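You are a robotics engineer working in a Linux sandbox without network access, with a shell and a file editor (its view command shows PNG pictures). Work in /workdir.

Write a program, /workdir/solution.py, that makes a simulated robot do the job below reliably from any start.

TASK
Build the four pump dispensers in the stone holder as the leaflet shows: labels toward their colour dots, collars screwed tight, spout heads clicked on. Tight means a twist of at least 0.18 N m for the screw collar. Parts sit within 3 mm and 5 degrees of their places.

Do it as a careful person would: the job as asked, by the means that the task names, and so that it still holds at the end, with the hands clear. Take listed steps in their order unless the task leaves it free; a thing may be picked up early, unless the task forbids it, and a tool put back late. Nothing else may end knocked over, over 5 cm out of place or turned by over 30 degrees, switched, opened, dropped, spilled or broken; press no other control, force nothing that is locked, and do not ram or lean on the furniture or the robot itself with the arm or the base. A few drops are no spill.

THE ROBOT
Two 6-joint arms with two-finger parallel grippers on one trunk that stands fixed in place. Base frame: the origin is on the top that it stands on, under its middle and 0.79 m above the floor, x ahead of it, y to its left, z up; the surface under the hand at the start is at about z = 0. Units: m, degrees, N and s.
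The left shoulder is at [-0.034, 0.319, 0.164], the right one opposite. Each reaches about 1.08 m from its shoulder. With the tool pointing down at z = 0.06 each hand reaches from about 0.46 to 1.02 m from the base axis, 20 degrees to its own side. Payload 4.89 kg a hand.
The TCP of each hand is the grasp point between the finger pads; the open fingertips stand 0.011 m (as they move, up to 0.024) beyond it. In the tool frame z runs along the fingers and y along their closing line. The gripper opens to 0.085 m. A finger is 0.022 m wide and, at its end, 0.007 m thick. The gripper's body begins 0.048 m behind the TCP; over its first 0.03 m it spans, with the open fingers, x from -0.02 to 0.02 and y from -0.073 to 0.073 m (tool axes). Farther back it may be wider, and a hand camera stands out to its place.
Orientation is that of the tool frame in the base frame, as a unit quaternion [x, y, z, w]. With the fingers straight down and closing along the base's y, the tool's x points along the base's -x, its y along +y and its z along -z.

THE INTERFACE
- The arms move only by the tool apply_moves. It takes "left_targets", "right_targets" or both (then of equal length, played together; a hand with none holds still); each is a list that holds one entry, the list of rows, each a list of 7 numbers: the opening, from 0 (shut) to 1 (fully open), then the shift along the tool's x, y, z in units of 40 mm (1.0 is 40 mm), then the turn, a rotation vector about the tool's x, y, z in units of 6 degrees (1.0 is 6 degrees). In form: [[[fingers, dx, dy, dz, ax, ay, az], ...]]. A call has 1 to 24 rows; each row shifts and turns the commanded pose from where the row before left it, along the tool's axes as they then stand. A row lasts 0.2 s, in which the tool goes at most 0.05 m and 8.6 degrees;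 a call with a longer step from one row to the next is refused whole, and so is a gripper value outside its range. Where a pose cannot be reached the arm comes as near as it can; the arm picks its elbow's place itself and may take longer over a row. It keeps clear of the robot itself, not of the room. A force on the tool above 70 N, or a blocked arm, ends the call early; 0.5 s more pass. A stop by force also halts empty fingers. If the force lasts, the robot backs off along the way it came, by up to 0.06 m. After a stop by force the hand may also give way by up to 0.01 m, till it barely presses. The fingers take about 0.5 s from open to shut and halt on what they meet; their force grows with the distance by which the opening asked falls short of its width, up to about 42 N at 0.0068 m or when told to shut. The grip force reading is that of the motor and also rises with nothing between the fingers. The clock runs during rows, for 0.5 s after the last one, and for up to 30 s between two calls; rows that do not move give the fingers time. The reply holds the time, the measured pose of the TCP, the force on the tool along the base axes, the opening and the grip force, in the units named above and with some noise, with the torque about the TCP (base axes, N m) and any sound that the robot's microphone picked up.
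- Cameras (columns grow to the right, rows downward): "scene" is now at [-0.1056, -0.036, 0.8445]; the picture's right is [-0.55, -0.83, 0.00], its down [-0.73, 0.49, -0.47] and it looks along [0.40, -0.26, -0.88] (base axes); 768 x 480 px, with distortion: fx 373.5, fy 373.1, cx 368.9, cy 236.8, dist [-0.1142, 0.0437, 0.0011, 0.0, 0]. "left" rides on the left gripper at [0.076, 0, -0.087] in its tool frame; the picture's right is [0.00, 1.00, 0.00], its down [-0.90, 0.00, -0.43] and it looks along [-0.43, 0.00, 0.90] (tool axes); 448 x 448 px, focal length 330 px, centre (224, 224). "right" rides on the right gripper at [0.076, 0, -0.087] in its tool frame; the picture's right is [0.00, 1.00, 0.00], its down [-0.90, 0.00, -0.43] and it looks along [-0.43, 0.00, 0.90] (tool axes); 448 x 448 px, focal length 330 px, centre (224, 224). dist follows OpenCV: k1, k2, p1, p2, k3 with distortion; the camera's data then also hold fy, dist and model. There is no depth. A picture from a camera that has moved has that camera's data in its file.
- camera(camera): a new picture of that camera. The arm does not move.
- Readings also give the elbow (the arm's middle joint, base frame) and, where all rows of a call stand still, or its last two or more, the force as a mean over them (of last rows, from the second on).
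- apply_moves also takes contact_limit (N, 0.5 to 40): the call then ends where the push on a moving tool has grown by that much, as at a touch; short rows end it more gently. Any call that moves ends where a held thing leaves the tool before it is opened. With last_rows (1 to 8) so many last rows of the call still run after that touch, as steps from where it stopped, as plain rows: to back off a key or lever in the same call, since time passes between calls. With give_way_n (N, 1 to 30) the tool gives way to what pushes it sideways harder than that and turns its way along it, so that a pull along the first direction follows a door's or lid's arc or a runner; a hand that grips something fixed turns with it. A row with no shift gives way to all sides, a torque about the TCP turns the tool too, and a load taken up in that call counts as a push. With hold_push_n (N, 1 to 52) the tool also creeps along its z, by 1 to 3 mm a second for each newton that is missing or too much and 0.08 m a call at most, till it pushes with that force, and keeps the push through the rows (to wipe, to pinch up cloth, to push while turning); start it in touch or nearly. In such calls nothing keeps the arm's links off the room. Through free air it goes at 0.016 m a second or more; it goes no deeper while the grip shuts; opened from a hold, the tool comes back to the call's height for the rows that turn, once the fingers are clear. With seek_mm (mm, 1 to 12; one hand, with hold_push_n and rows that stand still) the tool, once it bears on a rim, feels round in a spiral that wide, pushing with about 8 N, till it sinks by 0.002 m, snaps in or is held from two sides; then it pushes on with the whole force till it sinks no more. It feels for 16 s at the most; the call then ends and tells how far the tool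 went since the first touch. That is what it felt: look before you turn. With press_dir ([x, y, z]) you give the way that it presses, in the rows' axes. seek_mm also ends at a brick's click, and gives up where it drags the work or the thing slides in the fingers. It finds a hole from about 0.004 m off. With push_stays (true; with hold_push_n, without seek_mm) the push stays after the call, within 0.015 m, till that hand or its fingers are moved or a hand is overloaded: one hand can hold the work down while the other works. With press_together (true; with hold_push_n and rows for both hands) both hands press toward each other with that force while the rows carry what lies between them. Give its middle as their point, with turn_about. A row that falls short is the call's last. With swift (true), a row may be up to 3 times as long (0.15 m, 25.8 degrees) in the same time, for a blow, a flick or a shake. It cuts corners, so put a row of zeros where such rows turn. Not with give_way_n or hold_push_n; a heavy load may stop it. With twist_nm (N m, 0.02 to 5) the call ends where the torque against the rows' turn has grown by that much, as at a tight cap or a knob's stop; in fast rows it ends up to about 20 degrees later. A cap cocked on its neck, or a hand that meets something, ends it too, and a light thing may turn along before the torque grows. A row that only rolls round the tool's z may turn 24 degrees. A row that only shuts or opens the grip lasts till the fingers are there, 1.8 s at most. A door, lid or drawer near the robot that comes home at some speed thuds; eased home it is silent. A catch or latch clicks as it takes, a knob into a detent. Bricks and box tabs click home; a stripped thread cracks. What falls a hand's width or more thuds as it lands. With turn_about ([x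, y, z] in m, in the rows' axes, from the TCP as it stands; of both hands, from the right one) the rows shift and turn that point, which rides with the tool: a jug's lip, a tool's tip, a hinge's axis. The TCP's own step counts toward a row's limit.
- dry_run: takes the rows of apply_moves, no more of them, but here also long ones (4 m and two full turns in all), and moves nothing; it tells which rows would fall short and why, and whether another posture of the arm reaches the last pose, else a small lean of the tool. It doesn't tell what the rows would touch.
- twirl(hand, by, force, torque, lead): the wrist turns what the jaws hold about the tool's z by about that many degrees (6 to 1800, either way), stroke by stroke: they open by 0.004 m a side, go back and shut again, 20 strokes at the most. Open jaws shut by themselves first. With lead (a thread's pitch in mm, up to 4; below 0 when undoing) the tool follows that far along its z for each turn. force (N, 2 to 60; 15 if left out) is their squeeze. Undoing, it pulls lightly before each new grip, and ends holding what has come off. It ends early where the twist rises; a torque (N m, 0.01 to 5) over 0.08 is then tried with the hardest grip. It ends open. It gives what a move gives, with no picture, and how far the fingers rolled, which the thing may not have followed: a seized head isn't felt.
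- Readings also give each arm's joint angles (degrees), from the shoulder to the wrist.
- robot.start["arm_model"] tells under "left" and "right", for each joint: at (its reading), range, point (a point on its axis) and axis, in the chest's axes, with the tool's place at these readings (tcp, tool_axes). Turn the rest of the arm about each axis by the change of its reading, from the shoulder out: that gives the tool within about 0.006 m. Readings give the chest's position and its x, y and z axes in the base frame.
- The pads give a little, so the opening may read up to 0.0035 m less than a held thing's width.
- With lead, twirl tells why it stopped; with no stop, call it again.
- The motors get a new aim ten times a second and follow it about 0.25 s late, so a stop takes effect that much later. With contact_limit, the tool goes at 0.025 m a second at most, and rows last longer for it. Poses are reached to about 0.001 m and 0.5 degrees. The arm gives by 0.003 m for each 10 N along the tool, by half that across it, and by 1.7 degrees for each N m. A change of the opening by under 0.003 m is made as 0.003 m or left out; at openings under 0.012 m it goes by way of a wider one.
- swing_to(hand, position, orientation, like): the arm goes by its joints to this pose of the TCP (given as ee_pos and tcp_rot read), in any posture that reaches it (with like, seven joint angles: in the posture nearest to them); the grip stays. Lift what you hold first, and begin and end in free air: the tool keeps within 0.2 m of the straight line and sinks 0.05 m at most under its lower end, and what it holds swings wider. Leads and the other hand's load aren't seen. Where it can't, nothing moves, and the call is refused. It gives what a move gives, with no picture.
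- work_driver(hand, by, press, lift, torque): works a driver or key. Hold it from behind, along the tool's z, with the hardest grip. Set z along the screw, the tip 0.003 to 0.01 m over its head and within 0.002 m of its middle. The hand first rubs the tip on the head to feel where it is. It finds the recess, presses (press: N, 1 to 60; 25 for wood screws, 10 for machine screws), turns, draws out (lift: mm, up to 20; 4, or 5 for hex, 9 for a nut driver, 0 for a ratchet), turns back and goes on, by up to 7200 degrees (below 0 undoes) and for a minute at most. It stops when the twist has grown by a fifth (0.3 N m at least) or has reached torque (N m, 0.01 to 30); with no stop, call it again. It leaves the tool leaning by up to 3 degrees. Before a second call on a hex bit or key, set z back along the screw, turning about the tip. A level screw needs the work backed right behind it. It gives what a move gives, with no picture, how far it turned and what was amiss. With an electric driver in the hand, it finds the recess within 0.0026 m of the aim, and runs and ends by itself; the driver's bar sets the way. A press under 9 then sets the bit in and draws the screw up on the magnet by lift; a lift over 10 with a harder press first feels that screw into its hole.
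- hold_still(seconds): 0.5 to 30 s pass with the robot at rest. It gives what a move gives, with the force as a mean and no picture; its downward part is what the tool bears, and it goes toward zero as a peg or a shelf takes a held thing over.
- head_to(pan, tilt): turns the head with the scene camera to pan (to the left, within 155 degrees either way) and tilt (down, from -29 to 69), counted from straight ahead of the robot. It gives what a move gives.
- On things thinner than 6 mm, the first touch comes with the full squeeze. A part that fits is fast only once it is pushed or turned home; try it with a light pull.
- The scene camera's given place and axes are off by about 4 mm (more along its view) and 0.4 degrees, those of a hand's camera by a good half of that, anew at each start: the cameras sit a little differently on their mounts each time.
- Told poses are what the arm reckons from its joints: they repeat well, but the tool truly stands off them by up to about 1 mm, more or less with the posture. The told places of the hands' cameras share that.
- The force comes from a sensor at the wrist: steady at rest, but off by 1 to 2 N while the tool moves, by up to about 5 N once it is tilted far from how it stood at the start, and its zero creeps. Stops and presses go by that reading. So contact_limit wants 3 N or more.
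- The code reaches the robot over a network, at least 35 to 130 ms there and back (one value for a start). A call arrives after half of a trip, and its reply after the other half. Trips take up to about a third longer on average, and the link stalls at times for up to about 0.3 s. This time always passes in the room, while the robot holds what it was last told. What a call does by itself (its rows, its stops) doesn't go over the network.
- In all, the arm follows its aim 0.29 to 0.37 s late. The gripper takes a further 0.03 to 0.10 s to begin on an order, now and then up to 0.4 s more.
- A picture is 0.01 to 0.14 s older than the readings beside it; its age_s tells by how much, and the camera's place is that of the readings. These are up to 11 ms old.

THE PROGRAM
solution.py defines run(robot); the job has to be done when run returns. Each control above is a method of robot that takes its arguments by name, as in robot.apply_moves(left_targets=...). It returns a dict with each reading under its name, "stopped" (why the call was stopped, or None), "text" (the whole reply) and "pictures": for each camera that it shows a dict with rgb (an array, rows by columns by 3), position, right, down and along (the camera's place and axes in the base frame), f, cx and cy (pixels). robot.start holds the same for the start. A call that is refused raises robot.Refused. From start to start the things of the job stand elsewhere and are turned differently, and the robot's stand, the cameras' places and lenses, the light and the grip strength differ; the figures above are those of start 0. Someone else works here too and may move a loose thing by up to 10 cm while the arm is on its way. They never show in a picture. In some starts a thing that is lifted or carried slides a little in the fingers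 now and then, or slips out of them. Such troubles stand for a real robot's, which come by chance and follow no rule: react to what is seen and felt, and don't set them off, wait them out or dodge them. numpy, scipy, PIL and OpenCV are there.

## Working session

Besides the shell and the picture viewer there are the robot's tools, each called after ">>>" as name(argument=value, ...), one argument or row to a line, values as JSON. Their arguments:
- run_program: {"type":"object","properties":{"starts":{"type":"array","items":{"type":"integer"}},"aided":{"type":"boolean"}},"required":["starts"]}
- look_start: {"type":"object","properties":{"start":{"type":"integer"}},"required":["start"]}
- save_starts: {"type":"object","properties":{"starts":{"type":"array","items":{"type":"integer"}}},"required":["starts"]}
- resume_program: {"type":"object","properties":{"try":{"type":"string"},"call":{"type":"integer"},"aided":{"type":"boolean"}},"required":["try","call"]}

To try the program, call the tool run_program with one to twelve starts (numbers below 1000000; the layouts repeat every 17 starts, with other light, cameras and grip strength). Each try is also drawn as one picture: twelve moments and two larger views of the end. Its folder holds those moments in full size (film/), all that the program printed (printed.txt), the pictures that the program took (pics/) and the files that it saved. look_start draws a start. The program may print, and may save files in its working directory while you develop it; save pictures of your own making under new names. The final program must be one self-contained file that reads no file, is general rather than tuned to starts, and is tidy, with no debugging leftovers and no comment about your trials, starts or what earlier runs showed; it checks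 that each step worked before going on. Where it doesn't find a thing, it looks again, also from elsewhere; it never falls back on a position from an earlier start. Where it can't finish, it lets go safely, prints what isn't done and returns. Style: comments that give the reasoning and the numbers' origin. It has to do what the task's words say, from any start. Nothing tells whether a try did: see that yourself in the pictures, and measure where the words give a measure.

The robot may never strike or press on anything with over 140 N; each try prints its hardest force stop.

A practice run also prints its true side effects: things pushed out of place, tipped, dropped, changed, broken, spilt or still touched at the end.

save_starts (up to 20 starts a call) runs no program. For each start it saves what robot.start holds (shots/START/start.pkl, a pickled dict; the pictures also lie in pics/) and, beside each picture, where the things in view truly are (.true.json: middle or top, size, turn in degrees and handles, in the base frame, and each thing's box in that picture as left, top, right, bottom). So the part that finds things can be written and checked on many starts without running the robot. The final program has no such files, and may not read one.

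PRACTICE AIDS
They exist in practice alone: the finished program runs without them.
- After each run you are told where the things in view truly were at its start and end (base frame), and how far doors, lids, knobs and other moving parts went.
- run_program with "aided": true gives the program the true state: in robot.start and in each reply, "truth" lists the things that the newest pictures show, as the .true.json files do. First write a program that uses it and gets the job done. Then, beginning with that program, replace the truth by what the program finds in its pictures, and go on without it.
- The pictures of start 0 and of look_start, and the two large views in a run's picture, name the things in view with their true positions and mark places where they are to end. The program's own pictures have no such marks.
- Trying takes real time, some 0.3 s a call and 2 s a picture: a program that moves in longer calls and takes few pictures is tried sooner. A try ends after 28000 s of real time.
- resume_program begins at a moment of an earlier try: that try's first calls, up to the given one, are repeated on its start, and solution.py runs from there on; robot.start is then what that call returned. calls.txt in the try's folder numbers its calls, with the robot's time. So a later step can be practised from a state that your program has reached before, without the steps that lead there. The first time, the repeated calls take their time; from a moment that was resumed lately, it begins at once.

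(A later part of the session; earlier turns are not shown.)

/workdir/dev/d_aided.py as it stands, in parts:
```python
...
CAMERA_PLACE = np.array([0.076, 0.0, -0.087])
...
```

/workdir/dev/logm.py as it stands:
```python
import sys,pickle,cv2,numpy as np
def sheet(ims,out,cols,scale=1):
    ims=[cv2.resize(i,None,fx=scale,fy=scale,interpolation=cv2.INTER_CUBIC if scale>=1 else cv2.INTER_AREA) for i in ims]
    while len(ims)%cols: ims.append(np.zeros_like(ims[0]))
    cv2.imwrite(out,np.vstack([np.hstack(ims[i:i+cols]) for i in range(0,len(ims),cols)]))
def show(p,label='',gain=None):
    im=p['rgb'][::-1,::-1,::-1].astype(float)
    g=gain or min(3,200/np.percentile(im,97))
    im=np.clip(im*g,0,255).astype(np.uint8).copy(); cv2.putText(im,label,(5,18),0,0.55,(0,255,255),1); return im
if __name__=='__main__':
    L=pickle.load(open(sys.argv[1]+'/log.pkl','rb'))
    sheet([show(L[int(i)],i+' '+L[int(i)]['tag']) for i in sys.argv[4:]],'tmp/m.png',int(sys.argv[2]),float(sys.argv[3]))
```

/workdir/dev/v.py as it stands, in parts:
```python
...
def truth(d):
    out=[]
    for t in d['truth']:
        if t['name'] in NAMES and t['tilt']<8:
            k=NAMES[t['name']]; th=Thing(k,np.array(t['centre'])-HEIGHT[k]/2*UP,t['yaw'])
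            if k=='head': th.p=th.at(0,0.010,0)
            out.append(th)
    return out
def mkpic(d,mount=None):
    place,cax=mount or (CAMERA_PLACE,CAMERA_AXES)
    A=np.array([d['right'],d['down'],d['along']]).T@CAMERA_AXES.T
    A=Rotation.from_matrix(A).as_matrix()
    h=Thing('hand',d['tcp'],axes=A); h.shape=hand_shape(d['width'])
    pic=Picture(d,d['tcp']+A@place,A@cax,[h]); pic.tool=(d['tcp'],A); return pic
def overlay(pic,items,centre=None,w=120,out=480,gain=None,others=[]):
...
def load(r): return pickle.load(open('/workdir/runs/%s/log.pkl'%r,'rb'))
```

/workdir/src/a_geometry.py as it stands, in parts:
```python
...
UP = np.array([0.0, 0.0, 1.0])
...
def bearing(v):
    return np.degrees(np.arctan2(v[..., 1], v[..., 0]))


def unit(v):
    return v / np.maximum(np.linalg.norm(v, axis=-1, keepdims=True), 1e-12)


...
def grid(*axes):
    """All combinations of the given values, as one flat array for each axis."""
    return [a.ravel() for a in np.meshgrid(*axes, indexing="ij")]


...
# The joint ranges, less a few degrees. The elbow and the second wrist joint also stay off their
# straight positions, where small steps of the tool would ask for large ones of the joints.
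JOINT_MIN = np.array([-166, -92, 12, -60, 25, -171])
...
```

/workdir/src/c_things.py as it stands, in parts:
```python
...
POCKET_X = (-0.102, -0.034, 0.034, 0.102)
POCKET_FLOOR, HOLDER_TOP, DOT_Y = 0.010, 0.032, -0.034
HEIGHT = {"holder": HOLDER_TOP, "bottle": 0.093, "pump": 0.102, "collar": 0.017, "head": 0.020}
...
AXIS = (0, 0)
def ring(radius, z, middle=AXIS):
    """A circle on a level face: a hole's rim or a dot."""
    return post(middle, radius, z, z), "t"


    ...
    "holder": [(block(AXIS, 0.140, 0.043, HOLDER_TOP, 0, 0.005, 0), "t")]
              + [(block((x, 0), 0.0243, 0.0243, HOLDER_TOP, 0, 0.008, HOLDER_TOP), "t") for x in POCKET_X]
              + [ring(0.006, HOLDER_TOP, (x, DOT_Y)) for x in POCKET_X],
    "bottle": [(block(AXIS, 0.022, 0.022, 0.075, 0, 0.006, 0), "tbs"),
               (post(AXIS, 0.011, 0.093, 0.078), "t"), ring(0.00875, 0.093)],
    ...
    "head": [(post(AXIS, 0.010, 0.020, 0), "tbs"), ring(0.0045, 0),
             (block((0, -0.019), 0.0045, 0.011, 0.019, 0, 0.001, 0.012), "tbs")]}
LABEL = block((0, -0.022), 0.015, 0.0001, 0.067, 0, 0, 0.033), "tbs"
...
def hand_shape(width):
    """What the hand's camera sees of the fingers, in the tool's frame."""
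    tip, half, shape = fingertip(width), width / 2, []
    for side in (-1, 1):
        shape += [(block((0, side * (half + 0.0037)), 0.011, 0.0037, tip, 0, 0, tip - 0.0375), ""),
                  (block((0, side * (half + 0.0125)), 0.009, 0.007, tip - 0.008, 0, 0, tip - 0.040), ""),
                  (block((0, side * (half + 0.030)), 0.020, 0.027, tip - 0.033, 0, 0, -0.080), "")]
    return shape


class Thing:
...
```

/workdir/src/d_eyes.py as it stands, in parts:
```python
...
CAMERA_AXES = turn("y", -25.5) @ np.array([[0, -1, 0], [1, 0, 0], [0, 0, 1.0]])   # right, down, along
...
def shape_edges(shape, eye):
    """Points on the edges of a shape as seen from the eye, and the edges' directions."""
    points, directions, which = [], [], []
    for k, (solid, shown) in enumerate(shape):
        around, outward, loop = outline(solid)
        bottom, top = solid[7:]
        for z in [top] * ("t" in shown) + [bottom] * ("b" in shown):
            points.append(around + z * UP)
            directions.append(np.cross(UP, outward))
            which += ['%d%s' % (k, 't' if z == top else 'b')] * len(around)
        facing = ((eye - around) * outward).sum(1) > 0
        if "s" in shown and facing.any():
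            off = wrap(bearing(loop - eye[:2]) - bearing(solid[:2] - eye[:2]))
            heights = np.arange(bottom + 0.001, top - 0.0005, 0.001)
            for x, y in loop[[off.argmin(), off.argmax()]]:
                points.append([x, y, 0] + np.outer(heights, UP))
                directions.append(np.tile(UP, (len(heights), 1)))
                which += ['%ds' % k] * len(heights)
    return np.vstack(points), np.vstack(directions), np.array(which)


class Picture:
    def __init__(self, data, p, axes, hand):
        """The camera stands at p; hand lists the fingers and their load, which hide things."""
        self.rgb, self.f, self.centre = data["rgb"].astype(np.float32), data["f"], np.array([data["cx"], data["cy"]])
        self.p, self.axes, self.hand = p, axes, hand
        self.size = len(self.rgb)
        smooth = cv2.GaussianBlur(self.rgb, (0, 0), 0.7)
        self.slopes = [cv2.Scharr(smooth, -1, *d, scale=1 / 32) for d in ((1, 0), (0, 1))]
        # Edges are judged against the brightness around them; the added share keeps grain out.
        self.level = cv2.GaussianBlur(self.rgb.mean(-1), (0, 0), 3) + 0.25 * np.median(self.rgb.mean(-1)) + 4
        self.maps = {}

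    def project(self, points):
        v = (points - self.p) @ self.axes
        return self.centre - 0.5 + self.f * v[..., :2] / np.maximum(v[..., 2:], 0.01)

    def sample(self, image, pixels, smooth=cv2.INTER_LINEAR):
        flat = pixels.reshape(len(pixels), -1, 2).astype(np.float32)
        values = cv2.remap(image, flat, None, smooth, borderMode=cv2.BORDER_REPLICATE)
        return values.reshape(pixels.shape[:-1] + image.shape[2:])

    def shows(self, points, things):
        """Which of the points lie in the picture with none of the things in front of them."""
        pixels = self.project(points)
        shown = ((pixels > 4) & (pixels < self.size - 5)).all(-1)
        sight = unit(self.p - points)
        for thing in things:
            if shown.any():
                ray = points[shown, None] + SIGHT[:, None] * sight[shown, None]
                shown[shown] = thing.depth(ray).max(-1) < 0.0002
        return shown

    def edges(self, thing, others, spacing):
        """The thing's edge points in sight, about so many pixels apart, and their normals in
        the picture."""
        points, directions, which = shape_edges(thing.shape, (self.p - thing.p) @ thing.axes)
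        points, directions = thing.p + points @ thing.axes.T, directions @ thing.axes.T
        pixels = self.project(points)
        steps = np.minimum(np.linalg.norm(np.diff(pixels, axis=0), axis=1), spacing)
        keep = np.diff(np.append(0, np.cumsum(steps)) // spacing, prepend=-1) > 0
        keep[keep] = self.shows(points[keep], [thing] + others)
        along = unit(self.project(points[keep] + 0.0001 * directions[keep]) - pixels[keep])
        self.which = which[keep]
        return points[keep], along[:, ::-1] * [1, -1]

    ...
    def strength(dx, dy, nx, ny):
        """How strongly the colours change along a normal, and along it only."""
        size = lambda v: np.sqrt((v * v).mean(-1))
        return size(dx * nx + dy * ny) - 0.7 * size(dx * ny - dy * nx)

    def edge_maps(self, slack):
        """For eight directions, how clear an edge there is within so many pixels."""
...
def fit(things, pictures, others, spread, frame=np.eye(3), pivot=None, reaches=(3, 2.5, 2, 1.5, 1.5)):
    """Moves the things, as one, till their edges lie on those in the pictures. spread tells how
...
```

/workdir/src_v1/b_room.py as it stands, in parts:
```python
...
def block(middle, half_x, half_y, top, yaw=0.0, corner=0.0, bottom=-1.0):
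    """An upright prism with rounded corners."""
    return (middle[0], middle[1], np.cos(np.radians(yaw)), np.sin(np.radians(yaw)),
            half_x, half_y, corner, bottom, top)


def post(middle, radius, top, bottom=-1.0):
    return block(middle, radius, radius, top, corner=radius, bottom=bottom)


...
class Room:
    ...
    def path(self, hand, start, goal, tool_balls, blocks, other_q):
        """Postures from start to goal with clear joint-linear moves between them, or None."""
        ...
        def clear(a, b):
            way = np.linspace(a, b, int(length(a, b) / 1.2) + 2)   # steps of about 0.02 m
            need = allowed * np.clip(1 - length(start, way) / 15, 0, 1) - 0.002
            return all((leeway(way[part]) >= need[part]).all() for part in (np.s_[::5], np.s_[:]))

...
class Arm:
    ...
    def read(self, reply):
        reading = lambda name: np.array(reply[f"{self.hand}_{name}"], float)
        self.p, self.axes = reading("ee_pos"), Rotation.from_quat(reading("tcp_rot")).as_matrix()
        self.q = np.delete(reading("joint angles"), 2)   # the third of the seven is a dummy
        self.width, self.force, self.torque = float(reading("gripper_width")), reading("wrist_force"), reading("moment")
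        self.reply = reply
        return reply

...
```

```bash
cd /workdir; sed -i 's/0.010, 0.032, -0.034/0.010, 0.032, -0.033/; s/0.0243, 0.0243/0.0246, 0.0246/; s/ring(0.006, HOLDER_TOP/ring(0.0058, HOLDER_TOP/' src/c_things.py
cat >> dev/v.py <<'E'
def mount_of(m): return CAMERA_PLACE+m[:3], Rotation.from_rotvec(m[3:]).as_matrix()@CAMERA_AXES
def mounts(run):
    x=pickle.load(open('/workdir/tmp/mount_%s.pkl'%run,'rb')); return {'left':mount_of(x[:6]),'right':mount_of(x[6:12])}
RUNS=('016_start0','018_start3','018_start13')
E
cat > tmp/t2.py <<'E'
import sys; sys.path.insert(0,'dev')
from v import *
ims=[]
for r in RUNS:
    L=load(r); M=mounts(r)
    for h in ('left','right'):
        ds=[d for d in L if d['hand']==h and d['width']>0.084]
        d=dict(ds[0]); d['rgb']=np.median([e['rgb'] for e in ds],0)
        pic=mkpic(d,M[h]); p,A=pic.tool
        row=[]
        for side in (-1,1):
            ys=np.arange(0.038,0.054,0.0001); zs=np.arange(-0.03,0.016,0.0001); Y,Z=np.meshgrid(ys,zs)
            P=p+np.stack([0*Y+0.011,side*Y,Z],-1)@A.T
            im=pic.sample(pic.rgb,pic.project(P),cv2.INTER_CUBIC)[...,::-1]; im=np.clip(im*200/np.percentile(im,90),0,255).astype(np.uint8).copy()
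            for y in (0.040,0.045,0.050): im[::4,int(round((y-0.038)/1e-4))]=(0,255,0)
            for z in (-0.02,-0.01,0,0.01): im[int(round((z+0.03)/1e-4)),::4]=(0,255,0)
            ims.append(im)
sheet(ims,'tmp/m.png',6,1.4)
E
python3 tmp/t2.py
```

```text
(no output)
```

View /workdir/tmp/m.png

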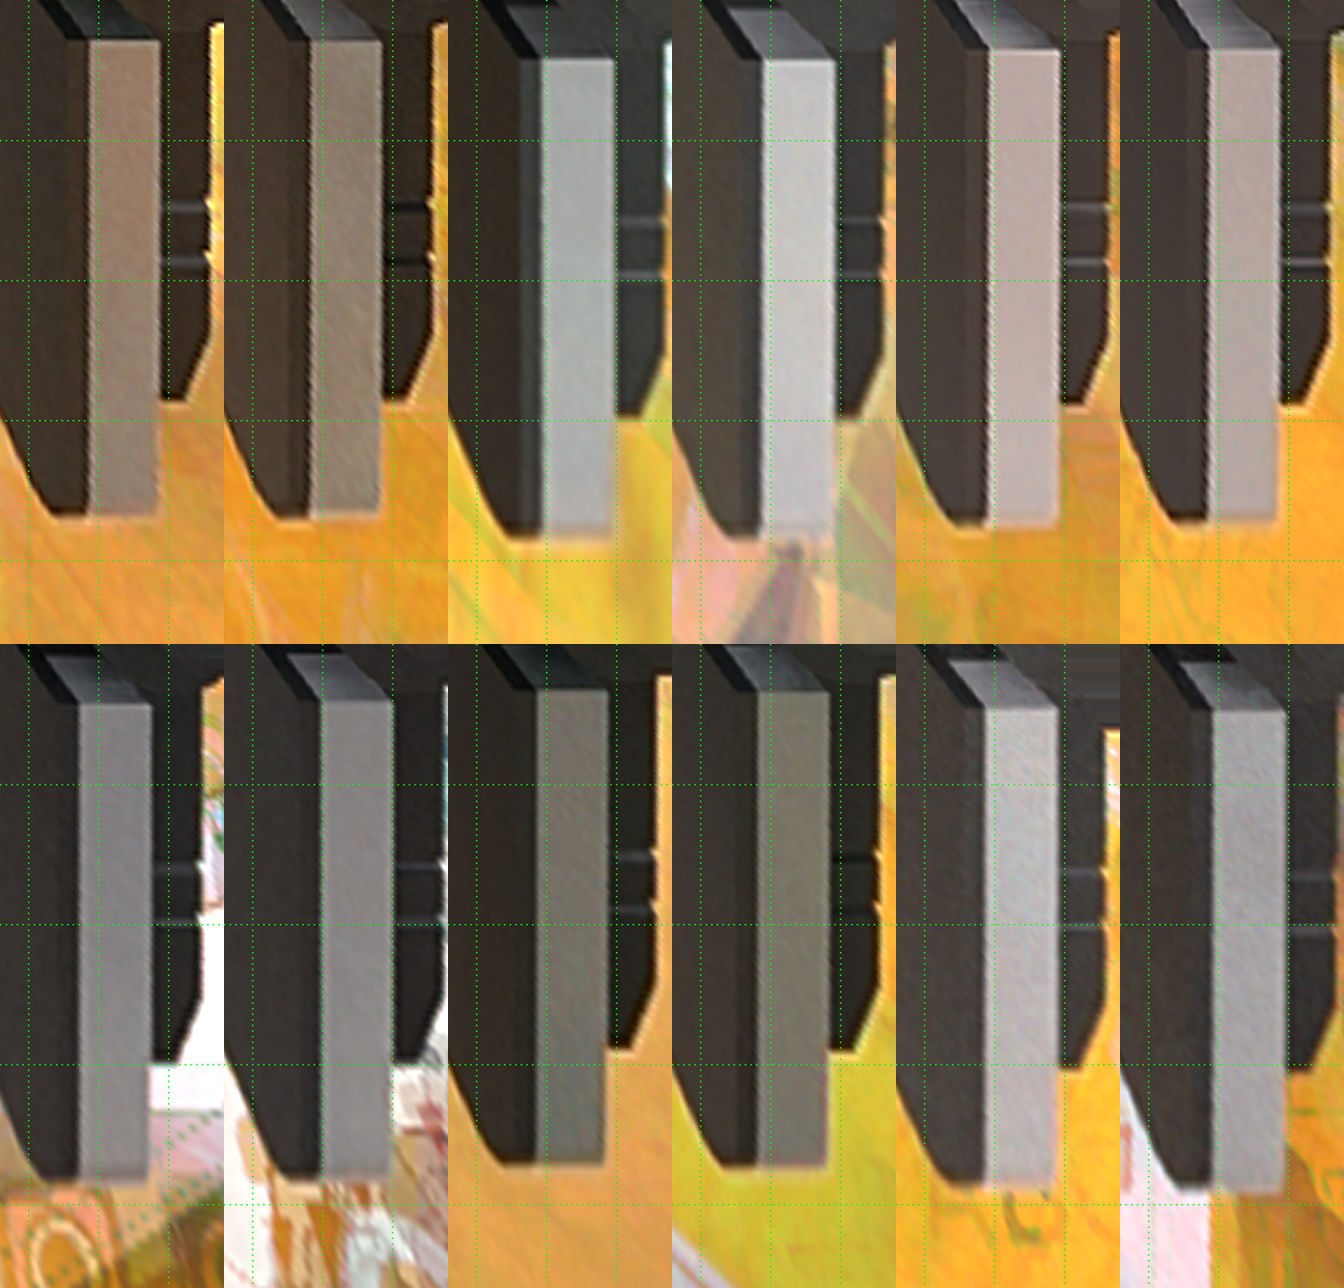

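```bash
cd /workdir; python3 - <<'E'
import re
s=open('src/d_eyes.py').read()
s=s.replace('''        for z in [top] * ("t" in shown) + [bottom] * ("b" in shown):
            points.append(around + z * UP)
            directions.append(np.cross(UP, outward))
            which += ['%d%s' % (k, 't' if z == top else 'b')] * len(around)
        facing = ((eye - around) * outward).sum(1) > 0
''','''        facing = ((eye - around) * outward).sum(1) > 0
        for letter, z, part in (("t", top, np.s_[:]), ("b", bottom, np.s_[:]), ("f", top, facing != (eye[2] > top))):
            if letter in shown:
                points.append(around[part] + z * UP)
                directions.append(np.cross(UP, outward[part]))
                which += ['%d%s' % (k, letter)] * len(around[part])
''')
s=s.replace('''        self.maps = {}

''','''        self.maps = {}

    @functools.cached_property
    def free(self):
        """Where, in squares of four pixels, the camera sees past the hand."""
        v, u = grid(*[np.arange(2.0, self.size, 4)] * 2)
        rays = unit(np.column_stack([u - self.centre[0], v - self.centre[1], 0 * u + self.f])) @ self.axes.T
        return self.shows(self.p + 0.19 * rays, self.hand).reshape(self.size // 4, -1)

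''')
s+='''

def match(thing, pictures, others, shifts, slack, held=False):
    """How well the pictures show the thing at each of these shifts from where it is (0 to 1)."""
    found, looked, most = 0, 0, 12
    for picture in pictures:
        points, normals = picture.edges(thing, others + picture.hand * held, 1.5 + slack, framed=False)
        pixels = np.rint(picture.project(points.astype(np.float32) + shifts[:, None].astype(np.float32)))
        u, v = np.moveaxis(pixels.clip(0, picture.size - 1).astype(int), -1, 0)
        shown = picture.free[v // 4, u // 4] | held
        directions = np.rint(bearing(normals) / 22.5).astype(int) % 8
        found = found + (picture.edge_maps(slack)[directions, v, u] * shown).sum(1)
        looked, most = looked + shown.sum(1), max(most, len(points))
    return found / np.maximum(looked, 0.7 * most)   # a glimpse of a corner is not enough


def calibrate(data):
    """The camera's true place and axes in the tool's frame, from a picture of the open fingers.
    It is said to be off by about 2 mm and 0.25 degrees."""
    picture, pads = Picture(data, CAMERA_PLACE, CAMERA_AXES, []), Thing("pads", (0, 0, 0))
    shifts = np.column_stack(grid(*[np.arange(-0.008, 0.0081, 0.0007)] * 3))
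    pads.p = shifts[match(pads, [picture], [], shifts, 1, held=True).argmax()]
    pads = fit([pads], [picture], [], [0.004] * 3 + [0.15] * 3, pivot=pads.p + CAMERA_PLACE)
    return pads.axes.T @ (CAMERA_PLACE - pads.p), pads.axes.T @ CAMERA_AXES, pads.score
'''
s=s.replace('''    def shows(self, points, things):
        """Which of the points lie in the picture with none of the things in front of them."""
        pixels = self.project(points)
        shown = ((pixels > 4) & (pixels < self.size - 5)).all(-1)
''','''    def shows(self, points, things, framed=True):
        """Which of the points lie in the picture with none of the things in front of them."""
        pixels = self.project(points)
        shown = ((pixels > 4) & (pixels < self.size - 5)).all(-1) | (not framed)
''')
s=s.replace("def edges(self, thing, others, spacing):","def edges(self, thing, others, spacing, framed=True):").replace("[thing] + others)\n","[thing] + others, framed)\n")
open('src/d_eyes.py','w').write(s)
s=open('src/c_things.py').read()
s=s.replace('''0.0045, 0.011, 0.019, 0, 0.001, 0.012), "tbs")]}''','''0.0045, 0.011, 0.019, 0, 0.001, 0.012), "tbs")],
    # The light grey sides of the two open finger pads, in the tool's frame.
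    "pads": [(block((0.011, y), 0.00005, 0.00255, 0.0078, 0, 0, -0.0263), "tbs") for y in (-0.04685, 0.04685)]}''')
s=s.replace('''(block(AXIS, 0.022, 0.022, 0.075, 0, 0.006, 0), "tbs"),''','''(block(AXIS, 0.022, 0.022, 0.074, 0, 0.006, 0), "bs"), (block(AXIS, 0.021, 0.021, 0.0765, 0, 0.006, 0.074), "f"),''')
s=s.replace('''(block((0, side * (half + 0.0125)), 0.009, 0.007, tip - 0.008, 0, 0, tip - 0.040), ""),
                  (block((0, side * (half + 0.030)), 0.020, 0.027, tip - 0.033, 0, 0, -0.080), "")]''','''(block((0, side * (half + 0.011)), 0.007, 0.004, tip - 0.009, 0, 0, tip - 0.040), ""),
                  (block((0, side * (half + 0.030)), 0.014, 0.026, tip - 0.039, 0, 0, -0.080), "")]''')
s=s.replace('''0.011, 0.0037, tip, 0, 0, tip - 0.0375)''','''0.011, 0.0037, tip - 0.001, 0, 0, tip - 0.0375)''')
s=s.replace('''    return shape
''','''    return shape + [(block(AXIS, 0.020, 0.040, -0.054, 0, 0, -0.080), "")]
''')
open('src/c_things.py','w').write(s)
E
cat > tmp/t3.py <<'E'
import sys; sys.path.insert(0,'dev')
from v import *
def vec(c): return np.append((c[0]-CAMERA_PLACE)*1e3,Rotation.from_matrix(c[1]@CAMERA_AXES.T).as_rotvec(degrees=True))
for r in RUNS:
    L=load(r); M=mounts(r)
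    for h in ('left','right'):
        ds=[d for d in L if d['hand']==h and d['width']>0.084][:12]
        C=[calibrate(d) for d in ds]; V=np.array([vec(c) for c in C])
        print(r,h,V.mean(0),V.std(0),'holder',vec(M[h]),np.array([c[2] for c in C]))
V=[]
for f in sorted(glob.glob('shots/*/start.pkl')):
    S=pickle.load(open(f,'rb'))
    for h in ('left','right'):
        c=calibrate(S['pictures'][h]); V.append(np.append(vec(c),c[2]))
V=np.array(V); print(V.mean(0),V.std(0),np.sort(V[:,6])[:10],abs(V).max(0))
E
time python3 tmp/t3.py
```

```text
016_start0 left [-1.08  0.34  1.85 -0.06  0.02  0.08] [0.1  0.02 0.13 0.01 0.03 0.01] holder [-1.23  0.32  1.02 -0.05  0.08  0.11] [0.99 0.96 0.99 0.99 0.95 0.99 0.98 0.98 0.99 0.99 0.99 0.98]
016_start0 right [-0.35 -0.38 -1.78  0.   -0.01  0.01] [0.1  0.02 0.11 0.01 0.03 0.01] holder [ 0.09 -0.07 -1.62  0.18 -0.05  0.14] [0.95 0.98 0.98 0.93 0.94 0.98 0.98 0.98 0.97 0.94 0.97 0.94]
018_start3 left [-2.4   0.92 -2.05 -0.03 -0.03 -0.05] [0.11 0.03 0.14 0.01 0.02 0.01] holder [-1.92  0.42 -2.19 -0.18 -0.3  -0.16] [0.99 0.98 0.98 0.98 0.92 0.98 0.96 0.98 0.98 0.97 0.97 0.96]
018_start3 right [ 1.19  0.45  0.57 -0.07 -0.02  0.03] [0.1  0.03 0.15 0.01 0.02 0.02] holder [ 1.09  1.01  1.05 -0.13  0.04  0.05] [0.96 0.99 0.96 0.98 0.99 0.99]
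018_start13 left [-1.81  0.38  2.09  0.06 -0.01  0.02] [0.14 0.04 0.2  0.01 0.03 0.02] holder [-1.81  0.49  1.87  0.16 -0.08  0.06] [0.91 0.97 0.99 0.98 0.98 0.98 0.99 0.98 0.99 0.98 0.97 0.98]
018_start13 right [-0.69  2.21  2.86 -0.06 -0.06  0.03] [0.1  0.03 0.13 0.01 0.02 0.02] holder [-0.23  2.25  3.66 -0.02 -0.2  -0.06] [0.95 0.99 0.98 0.93 0.97 0.98 0.97 0.95 0.97]
[-0.11  0.14 -0.07  0.01 -0.   -0.01  0.97] [1.97 1.31 2.73 0.08 0.05 0.08 0.02] [0.9  0.91 0.92 0.92 0.93 0.93 0.93 0.93 0.93 0.93] [5.38 3.55 6.63 0.17 0.12 0.18 0.99]
real	0m53.399s
user	0m42.786s
sys	0m10.766s
```

```bash
cd /workdir; sed -i 's/\[0.004\] \* 3 + \[0.15\] \* 3/[0.004] * 3 + [0.35] * 3/' src/d_eyes.py; python3 tmp/t3.py | cut -c1-150
cat > dev/tune.py <<'E'
import sys; sys.path.insert(0,'dev')
from v import *
from collections import defaultdict
kind=sys.argv[1]; acc=defaultdict(list); E=[]
def rack(T):
    P=[t.p for t in T if t.kind=='pump' and t.p[2]<0.012]
    if not P: return []
    r=Thing('rack',(0,0,0)); r.shape=[(block((0.305,P[0][1]),0.128,0.015,0.048,0,0,0),'')]; return [r]
for r in RUNS:
    L=load(r); M=mounts(r)
    for i,d in enumerate(L):
        T=truth(d); pic=None
        if d['load'] and d['tag']=='pick': continue
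        for t in T:
            if t.kind!=kind or np.linalg.norm(t.middle-d['position'])>0.26: continue
            pic=pic or mkpic(d,M[d['hand']]); O=[o for o in T if o is not t]+rack(T)
            if kind in('bottle','collar') and any(o.kind=='pump' and np.linalg.norm((o.p-t.p)[:2])<0.004 for o in O): continue
            if len(pic.edges(t,O+pic.hand,2)[0])<50: continue
            held=np.linalg.norm((t.middle-d['tcp']))<0.06 and d['load']
            f=fit([t],[pic],O,[0.002,0.002,0.0005,0.5 if held else 0.1,0.5 if held else 0.1,2 if kind in('bottle','head') else 0])
            if f is None: continue
            (info,),left,clear,_=f.info; _,_,which,pts,n=info; E.append(np.append((f.p-t.p)*1e3,f.score))
            loc=(pts-f.p)@f.axes
            for g in set(which):
                m=which==g; b=t.shape[int(g[:-1])][0]; rel=loc[m]-[b[0],b[1],0]; rel[:,2]=0
                rel[:,:2]=np.sign(rel[:,:2])*np.maximum(abs(rel[:,:2])-[b[4]-b[6],b[5]-b[6]],0); out=unit(rel)@f.axes.T
                dd=lambda v:((pic.project(pts[m]+1e-5*v)-pic.project(pts[m]))*n[m]).sum(1)/1e-5/1e3
                acc[g].append(np.stack([dd(out),dd(f.axes[:,2]),left[m],clear[m]],1))
E=np.array(E); print(kind,len(E),'err',E.mean(0),E.std(0),'low scores',np.sort(E[:,3])[:6])
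for g in sorted(acc):
    A=np.vstack(acc[g]); s=np.zeros(2)
    for _ in range(10):
        w=A[:,3]/(1+((A[:,2]-A[:,:2]@s)/0.6)**2)**2; s=np.linalg.solve(A[:,:2].T*w@A[:,:2]+np.eye(2)*10,A[:,:2].T@(w*A[:,2]))
    rr=A[:,2]-A[:,:2]@s
    print(' ',g,len(A),'grow,dz',s,'clear %.2f hit %.2f'%(A[:,3].mean(),(A[:,3]*(abs(rr)<0.5)).mean()))
E
(python3 dev/tune.py bottle; python3 dev/tune.py head) > tmp/o1 2>&1 & (python3 dev/tune.py pump; python3 dev/tune.py collar) > tmp/o2 2>&1; wait; cat tmp/o1 tmp/o2
```

```text
016_start0 left [-1.12  0.41  1.82 -0.05  0.06  0.11] [0.13 0.05 0.14 0.01 0.07 0.02] holder [-1.23  0.32  1.02 -0.05  0.08  0.11] [0.99 0.97 0.99 0.9
016_start0 right [-0.32 -0.34 -1.77  0.02 -0.03  0.03] [0.15 0.06 0.1  0.02 0.07 0.02] holder [ 0.09 -0.07 -1.62  0.18 -0.05  0.14] [0.95 0.98 0.99 0.
018_start3 left [-2.33  0.68 -2.01 -0.1  -0.08 -0.13] [0.14 0.07 0.14 0.01 0.06 0.03] holder [-1.92  0.42 -2.19 -0.18 -0.3  -0.16] [0.99 0.99 0.98 0.9
018_start3 right [ 1.23  0.38  0.6  -0.1  -0.05  0.02] [0.12 0.08 0.16 0.02 0.06 0.04] holder [ 1.09  1.01  1.05 -0.13  0.04  0.05] [0.96 0.99 0.96 0.
018_start13 left [-1.8   0.56  2.1   0.12 -0.02  0.07] [0.18 0.08 0.19 0.02 0.06 0.03] holder [-1.81  0.49  1.87  0.16 -0.08  0.06] [0.91 0.97 0.99 0.
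018_start13 right [-0.58  2.14  2.94 -0.09 -0.15  0.01] [0.13 0.09 0.12 0.02 0.05 0.04] holder [-0.23  2.25  3.66 -0.02 -0.2  -0.06] [0.96 0.99 0.98 0
[-0.1   0.15 -0.07  0.02 -0.01 -0.01  0.97] [1.97 1.3  2.73 0.11 0.12 0.11 0.03] [0.9  0.91 0.92 0.92 0.92 0.92 0.93 0.93 0.93 0.93] [5.53 3.43 6.53 0
bottle 102 err [-0.15 -0.1  -0.17  0.71] [0.62 0.52 0.4  0.11] low scores [0.37 0.48 0.49 0.5  0.51 0.52]
  0b 2512 grow,dz [-0.25 -0.65] clear 0.88 hit 0.62
  0s 3993 grow,dz [-0.07 -0.  ] clear 0.84 hit 0.64
  1f 7725 grow,dz [ 0.09 -0.33] clear 0.82 hit 0.52
  2t 6217 grow,dz [0.09 0.02] clear 0.71 hit 0.44
  3t 4932 grow,dz [ 0.   -0.12] clear 0.81 hit 0.47
head 84 err [-0.04  0.04 -0.06  0.54] [0.42 0.58 0.1  0.07] low scores [0.4  0.4  0.41 0.42 0.42 0.44]
  0b 1965 grow,dz [-0.14 -0.32] clear 0.69 hit 0.39
  0s 1338 grow,dz [-0.09  0.  ] clear 0.85 hit 0.50
  0t 4129 grow,dz [-0.08  0.03] clear 0.62 hit 0.38
  2b 1873 grow,dz [-0.02  0.52] clear 0.49 hit 0.34
  2s 254 grow,dz [-0.06 -0.  ] clear 0.48 hit 0.33
  2t 3831 grow,dz [-0.04 -0.07] clear 0.58 hit 0.41
pump 234 err [-0.23  0.22  0.05  0.69] [0.54 0.46 0.15 0.09] low scores [0.35 0.37 0.42 0.46 0.47 0.48]
  0b 125 grow,dz [0.06 0.14] clear 0.82 hit 0.50
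  0s 311 grow,dz [0.39 0.  ] clear 0.82 hit 0.54
  2b 1025 grow,dz [ 0.07 -0.09] clear 0.69 hit 0.58
  2s 438 grow,dz [0.06 0.  ] clear 0.65 hit 0.48
  3b 3561 grow,dz [0.08 0.55] clear 0.87 hit 0.71
  3t 5202 grow,dz [0.12 0.14] clear 0.92 hit 0.76
  4s 1648 grow,dz [-0.16 -0.  ] clear 0.87 hit 0.68
  4t 7150 grow,dz [-0.04 -0.02] clear 0.65 hit 0.41
  5s 3915 grow,dz [0.01 0.  ] clear 0.82 hit 0.70
  5t 5305 grow,dz [ 0.03 -0.15] clear 0.52 hit 0.34
collar 60 err [-0.    0.12 -0.16  0.71] [0.42 0.55 0.23 0.09] low scores [0.51 0.55 0.57 0.58 0.59 0.59]
  0b 1872 grow,dz [ 0.   -0.19] clear 0.75 hit 0.47
  0s 611 grow,dz [ 0.03 -0.  ] clear 0.81 hit 0.39
  0t 4646 grow,dz [-0.15  0.08] clear 0.85 hit 0.49
  1t 2344 grow,dz [-0.14  0.31] clear 0.92 hit 0.55
```

```bash
cd /workdir; cat > tmp/t4.py <<'E'
import sys; sys.path.insert(0,'dev')
from v import *
ims=[]
for r,i,kind,w in [(1,9,'bottle',150),(1,11,'bottle',240),(1,96,'head',110),(1,98,'head',130),(1,57,'collar',100),(1,59,'collar',120),(1,35,'pump',160),(0,97,'head',130),(2,93,'head',110),(0,58,'collar',120),(1,33,'pump',100),(0,12,'bottle',240)]:
    r=RUNS[r]; L=load(r); M=mounts(r); d=L[i]; pic=mkpic(d,M[d['hand']]); T=truth(d)
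    c=[t for t in T if t.kind==kind]
    if not c: continue
    t=min(c,key=lambda t:np.linalg.norm(t.p-d['tcp']))
    f=fit([t],[pic],[],[0.002,0.002,0.002,1,1,2]); print(r,i,kind,(f.p-t.p)*1e3,f.score,f.info[3]*[1e3,1e3,1e3,57,57,57])
    ims.append(overlay(pic,[(f,(0,255,0))],f.middle,w,450))
sheet(ims,'tmp/m.png',4)
E
python3 tmp/t4.py
```

```text
018_start3 9 bottle [ 0.   -0.94 -0.41] 0.6818399190467515 [0.2  0.13 0.42 0.2  0.15 0.47]
018_start3 11 bottle [ 1.   -0.09 -0.08] 0.6590591535601449 [0.12 0.07 0.15 0.1  0.14 0.4 ]
018_start3 96 head [-1.41 -0.13 -3.79] 0.6545866001418937 [0.36 0.19 0.72 0.55 0.64 0.31]
018_start3 98 head [ 1.76 -0.35 -3.02] 0.6425173033368743 [0.29 0.06 0.39 0.44 0.44 0.27]
018_start3 57 collar [ 1.63 -0.9  -3.75] 0.7946509760572916 [0.29 0.25 0.54 0.58 0.56 1.98]
018_start3 59 collar [-0.4   0.93 -1.36] 0.6831654281471273 [0.18 0.15 0.28 0.46 0.41 1.92]
018_start3 35 pump [-1.54  1.58  2.4 ] 0.6803765162639964 [0.23 0.28 0.77 0.29 0.25 1.97]
016_start0 97 head [ 0.78 -1.44 -1.38] 0.6104365781584475 [0.23 0.27 0.43 0.51 0.53 0.26]
018_start13 93 head [ 1.18  0.4  -3.75] 0.5355904214840617 [0.5  0.26 0.83 0.76 0.8  0.34]
016_start0 58 collar [ 0.22 -0.18 -0.58] 0.7769768508435685 [0.11 0.25 0.33 0.42 0.41 1.98]
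018_start3 33 pump [-0.53  0.43  0.77] 0.6416859818774113 [0.21 0.33 0.88 0.4  0.29 1.98]
016_start0 12 bottle [0.31 0.79 0.43] 0.6720830991788282 [0.06 0.1  0.14 0.1  0.09 0.32]
```

View /workdir/tmp/m.png

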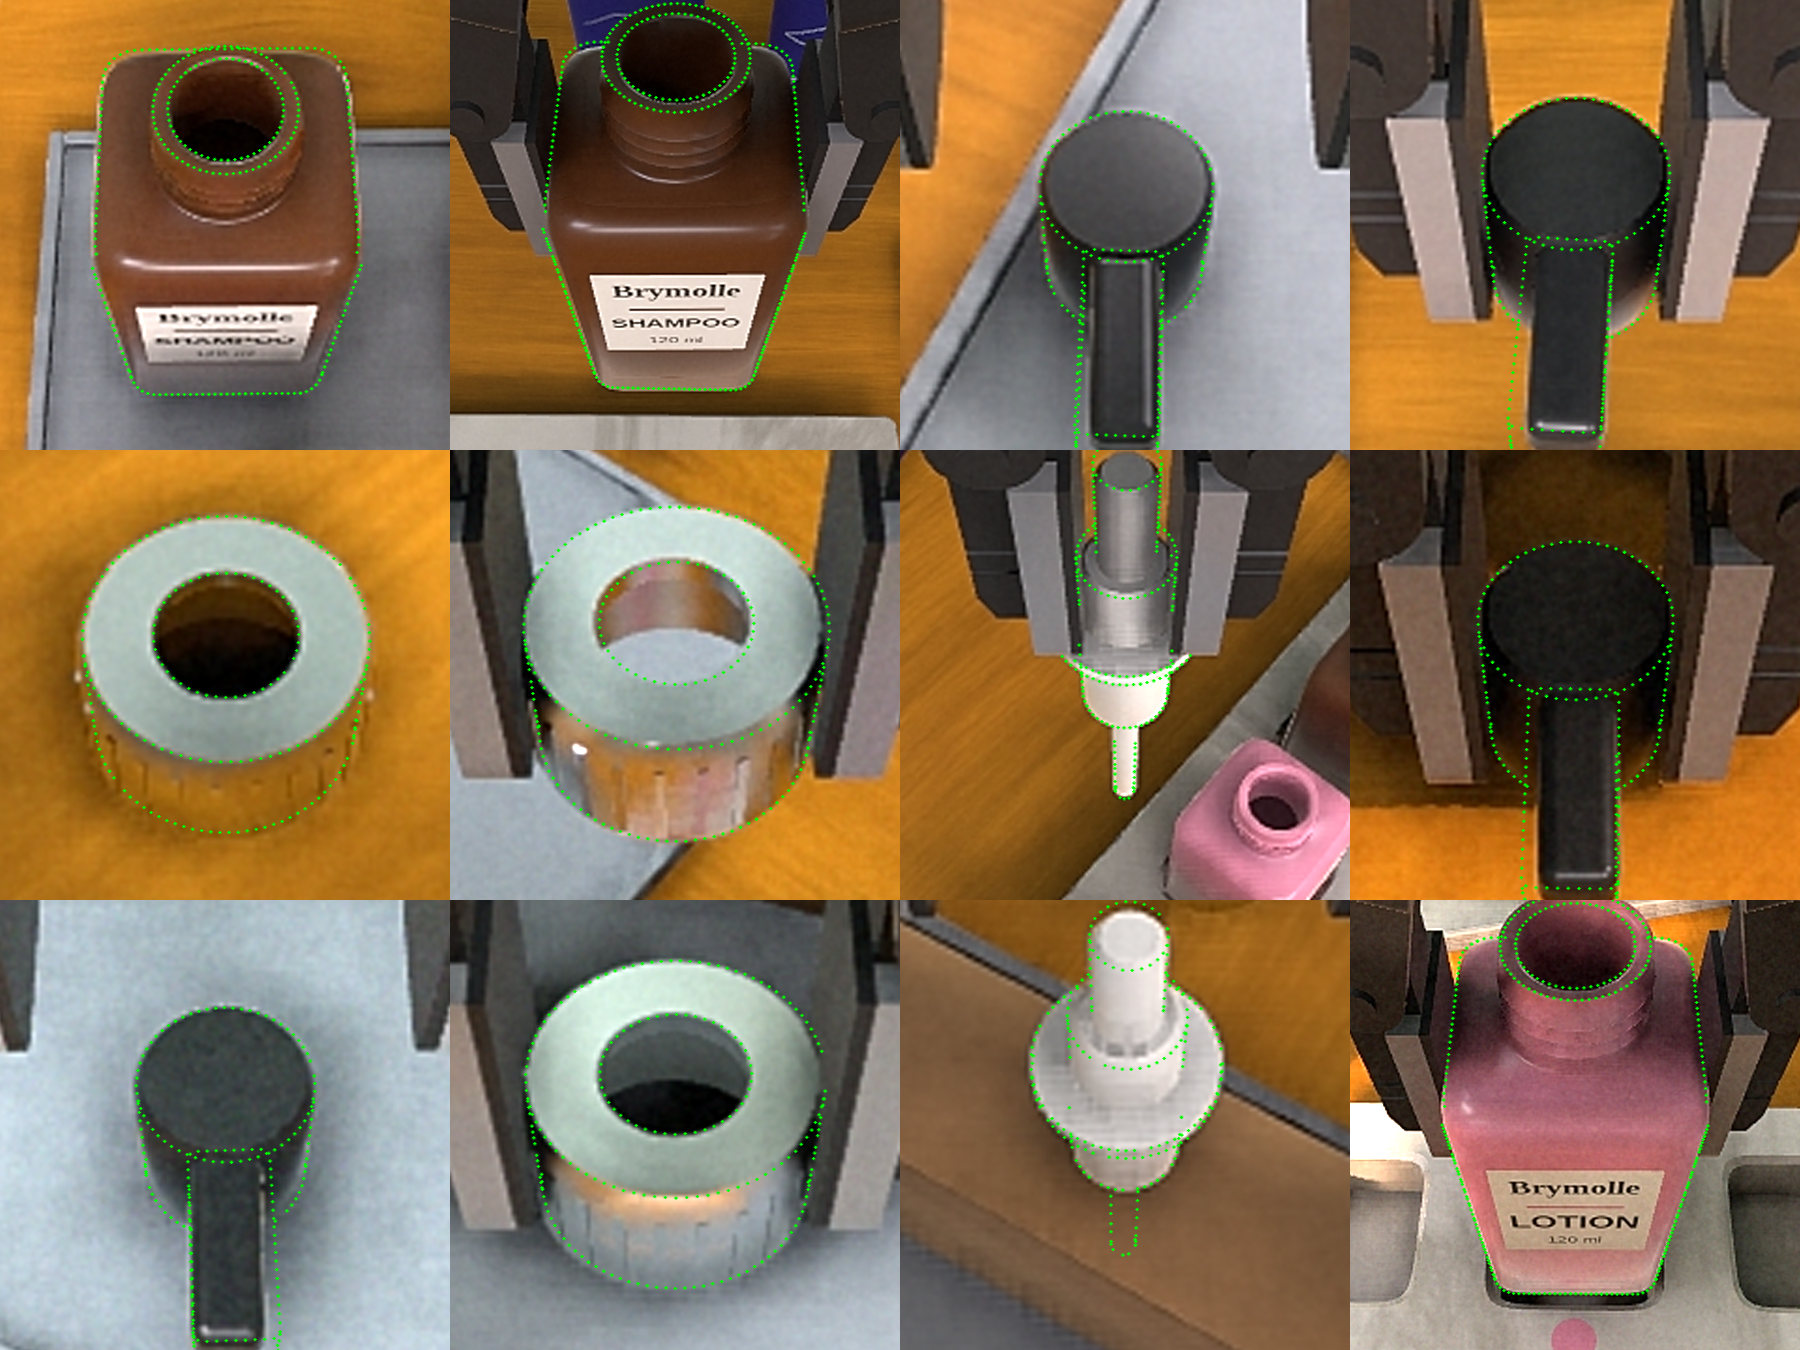

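```bash
cd /workdir; cat > dev/tune2.py <<'E'
import sys; sys.path.insert(0,'dev')
from v import *
kind=sys.argv[1]
def mk(kind,v):
    v=np.array(v)/1e3
    if kind=='head': return [(post(AXIS,v[0],v[1],0),'s'),(post(AXIS,v[2],0.020,0.019),'t'),(post(AXIS,v[3],0.001,0),'b'),(block((0,-0.0095-v[7]/2),v[4],v[7]/2,v[5],0,0.001,v[6]),'fbs')]
    if kind=='collar': return [(post(AXIS,v[0],v[1],0),'bs'),(post(AXIS,v[2],v[4],0.014),'t'),ring(v[3],v[4])]
    if kind=='pump': return [(post(AXIS,v[0],0.034,0),'bs'),(post(AXIS,0.0045,0.046,0.034),''),(post(AXIS,v[1],0.069,v[2]),'bs'),(post(AXIS,v[3],v[4],v[5]),'tb'),(post(AXIS,v[6],v[7],0.0715),'fs'),(post(AXIS,v[8],0.100,0.084),'s'),(post(AXIS,v[9],v[10],0.100),'f')]
    if kind=='bottle': return [(block(AXIS,v[0],v[0],0.074,0,v[1],v[2]),'bs'),(block(AXIS,v[3],v[3],v[4],0,v[5],0.074),'f'),(post(AXIS,v[6],0.093,0.078),'t'),ring(v[7],0.093)]
v0={'head':[10,18,9.5,9.8,3.9,18,12.5,20.3],'collar':[15,15,14.3,7.3,17],'pump':[2.2,7.3,46,11.5,71.5,69.5,6.6,83.5,4,3.5,102],'bottle':[21.9,6,0,21,76.2,6,11,8.75]}[kind]
def rack(T):
    P=[t.p for t in T if t.kind=='pump' and t.p[2]<0.012]
    if not P: return []
    r=Thing('rack',(0,0,0)); r.shape=[(block((0.305,P[0][1]),0.128,0.015,0.048,0,0,0),'')]; return [r]
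V=[]
for r in RUNS:
    L=load(r); M=mounts(r)
    for i,d in enumerate(L):
        T=truth(d); pic=None
        for t in T:
            if t.kind!=kind or np.linalg.norm(t.middle-d['position'])>(0.2 if kind!='head' else 0.21): continue
            pic=pic or mkpic(d,M[d['hand']]); O=[o for o in T if o is not t and np.linalg.norm((o.p-t.p)[:2])<0.07]+rack(T)
            if kind in('bottle','collar') and any(o.kind=='pump' and np.linalg.norm((o.p-t.p)[:2])<0.004 for o in O): continue
            if kind=='pump' and 0.03<t.p[2]<0.04 and i%4: continue
            if len(pic.edges(t,O+pic.hand,2)[0])<60: continue
            V.append([pic,t,O])
np.random.seed(0); V=[V[i] for i in np.random.permutation(len(V))[:36]]; print(len(V))
def refit(v,reaches):
    S=[]
    for e in V:
        e[1].shape=mk(kind,v); z=e[1].p[2]; f=fit([e[1]],[e[0]],e[2],[0.002,0.002,0.0,0.2,0.2,3],reaches=reaches); e[1]=f; S.append(f.score)
    return np.mean(S)
def score(v,groups):
    tot=0;n=0
    for pic,t,O in V:
        t.shape=mk(kind,v); P,N=pic.edges(t,O+pic.hand,1.0)
        px=pic.project(P); dx,dy=(pic.sample(s,px[:,None],cv2.INTER_CUBIC)[:,0] for s in pic.slopes)
        s=pic.strength(dx,dy,N[:,:1],N[:,1:])/pic.sample(pic.level,px[:,None])[:,0]; tot+=np.sqrt(np.maximum(s,0)).sum(); n+=len(s)
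    return tot/n
v=np.array(v0,float); print(refit(v,(4,3,2,1.5)))
for rnd in range(3):
    for k in range(len(v)):
        ds=np.array([-0.6,-0.3,0,0.3,0.6])*(1 if rnd==0 else 0.6)
        sc=[score(v+d*np.eye(len(v))[k],None) for d in ds]; c=np.polyfit(ds,sc,2)
        v[k]+=np.clip(-c[1]/2/c[0],ds[0],ds[-1]) if c[0]<0 else ds[np.argmax(sc)]
    print(kind,v,refit(v,(2,1.5)),flush=True)
E
(python3 dev/tune2.py bottle; python3 dev/tune2.py head) > tmp/o1 2>&1 & (python3 dev/tune2.py pump; python3 dev/tune2.py collar) > tmp/o2 2>&1; wait; cat tmp/o1 tmp/o2
```

```text
36
0.6910377098266197
bottle [21.79  5.84 -0.08 21.02 76.06  6.6  11.07  8.86] 0.7234160558595877
bottle [21.75  5.83 -0.03 21.09 75.95  6.96 11.14  8.89] 0.7429541387651563
bottle [21.73  5.82  0.05 21.14 75.9   7.32 11.16  8.91] 0.7500338654527945
36
0.6771114892101305
head [ 9.94 18.6   9.19  9.22  3.67 18.05 13.1  20.22] 0.8285254081674188
head [ 9.92 18.96  9.1   8.86  3.6  18.01 13.46 20.33] 0.8639341992094878
head [ 9.85 19.32  9.07  8.69  3.61 17.91 13.73 20.4 ] 0.8696052219187357
36
0.7481971600653097
pump [  2.54   7.42  45.88  11.63  71.97  69.35   6.63  82.9    3.98   3.25 101.81] 0.7873802432975364
pump [  2.55   7.44  45.52  11.64  72.18  69.36   6.68  82.64   4.01   3.28 101.66] 0.7909864391364168
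pump [  2.56   7.41  45.16  11.65  72.16  69.26   6.74  82.55   4.02   3.36 101.54] 0.7896329412158685
36
0.8583185664435351
collar [15.13 14.4  14.3   7.29 16.99] 0.8662153362196148
collar [15.18 14.04 14.26  7.3  16.96] 0.8628407893124299
collar [15.2  14.09 14.25  7.31 16.92] 0.8631369455735486
```

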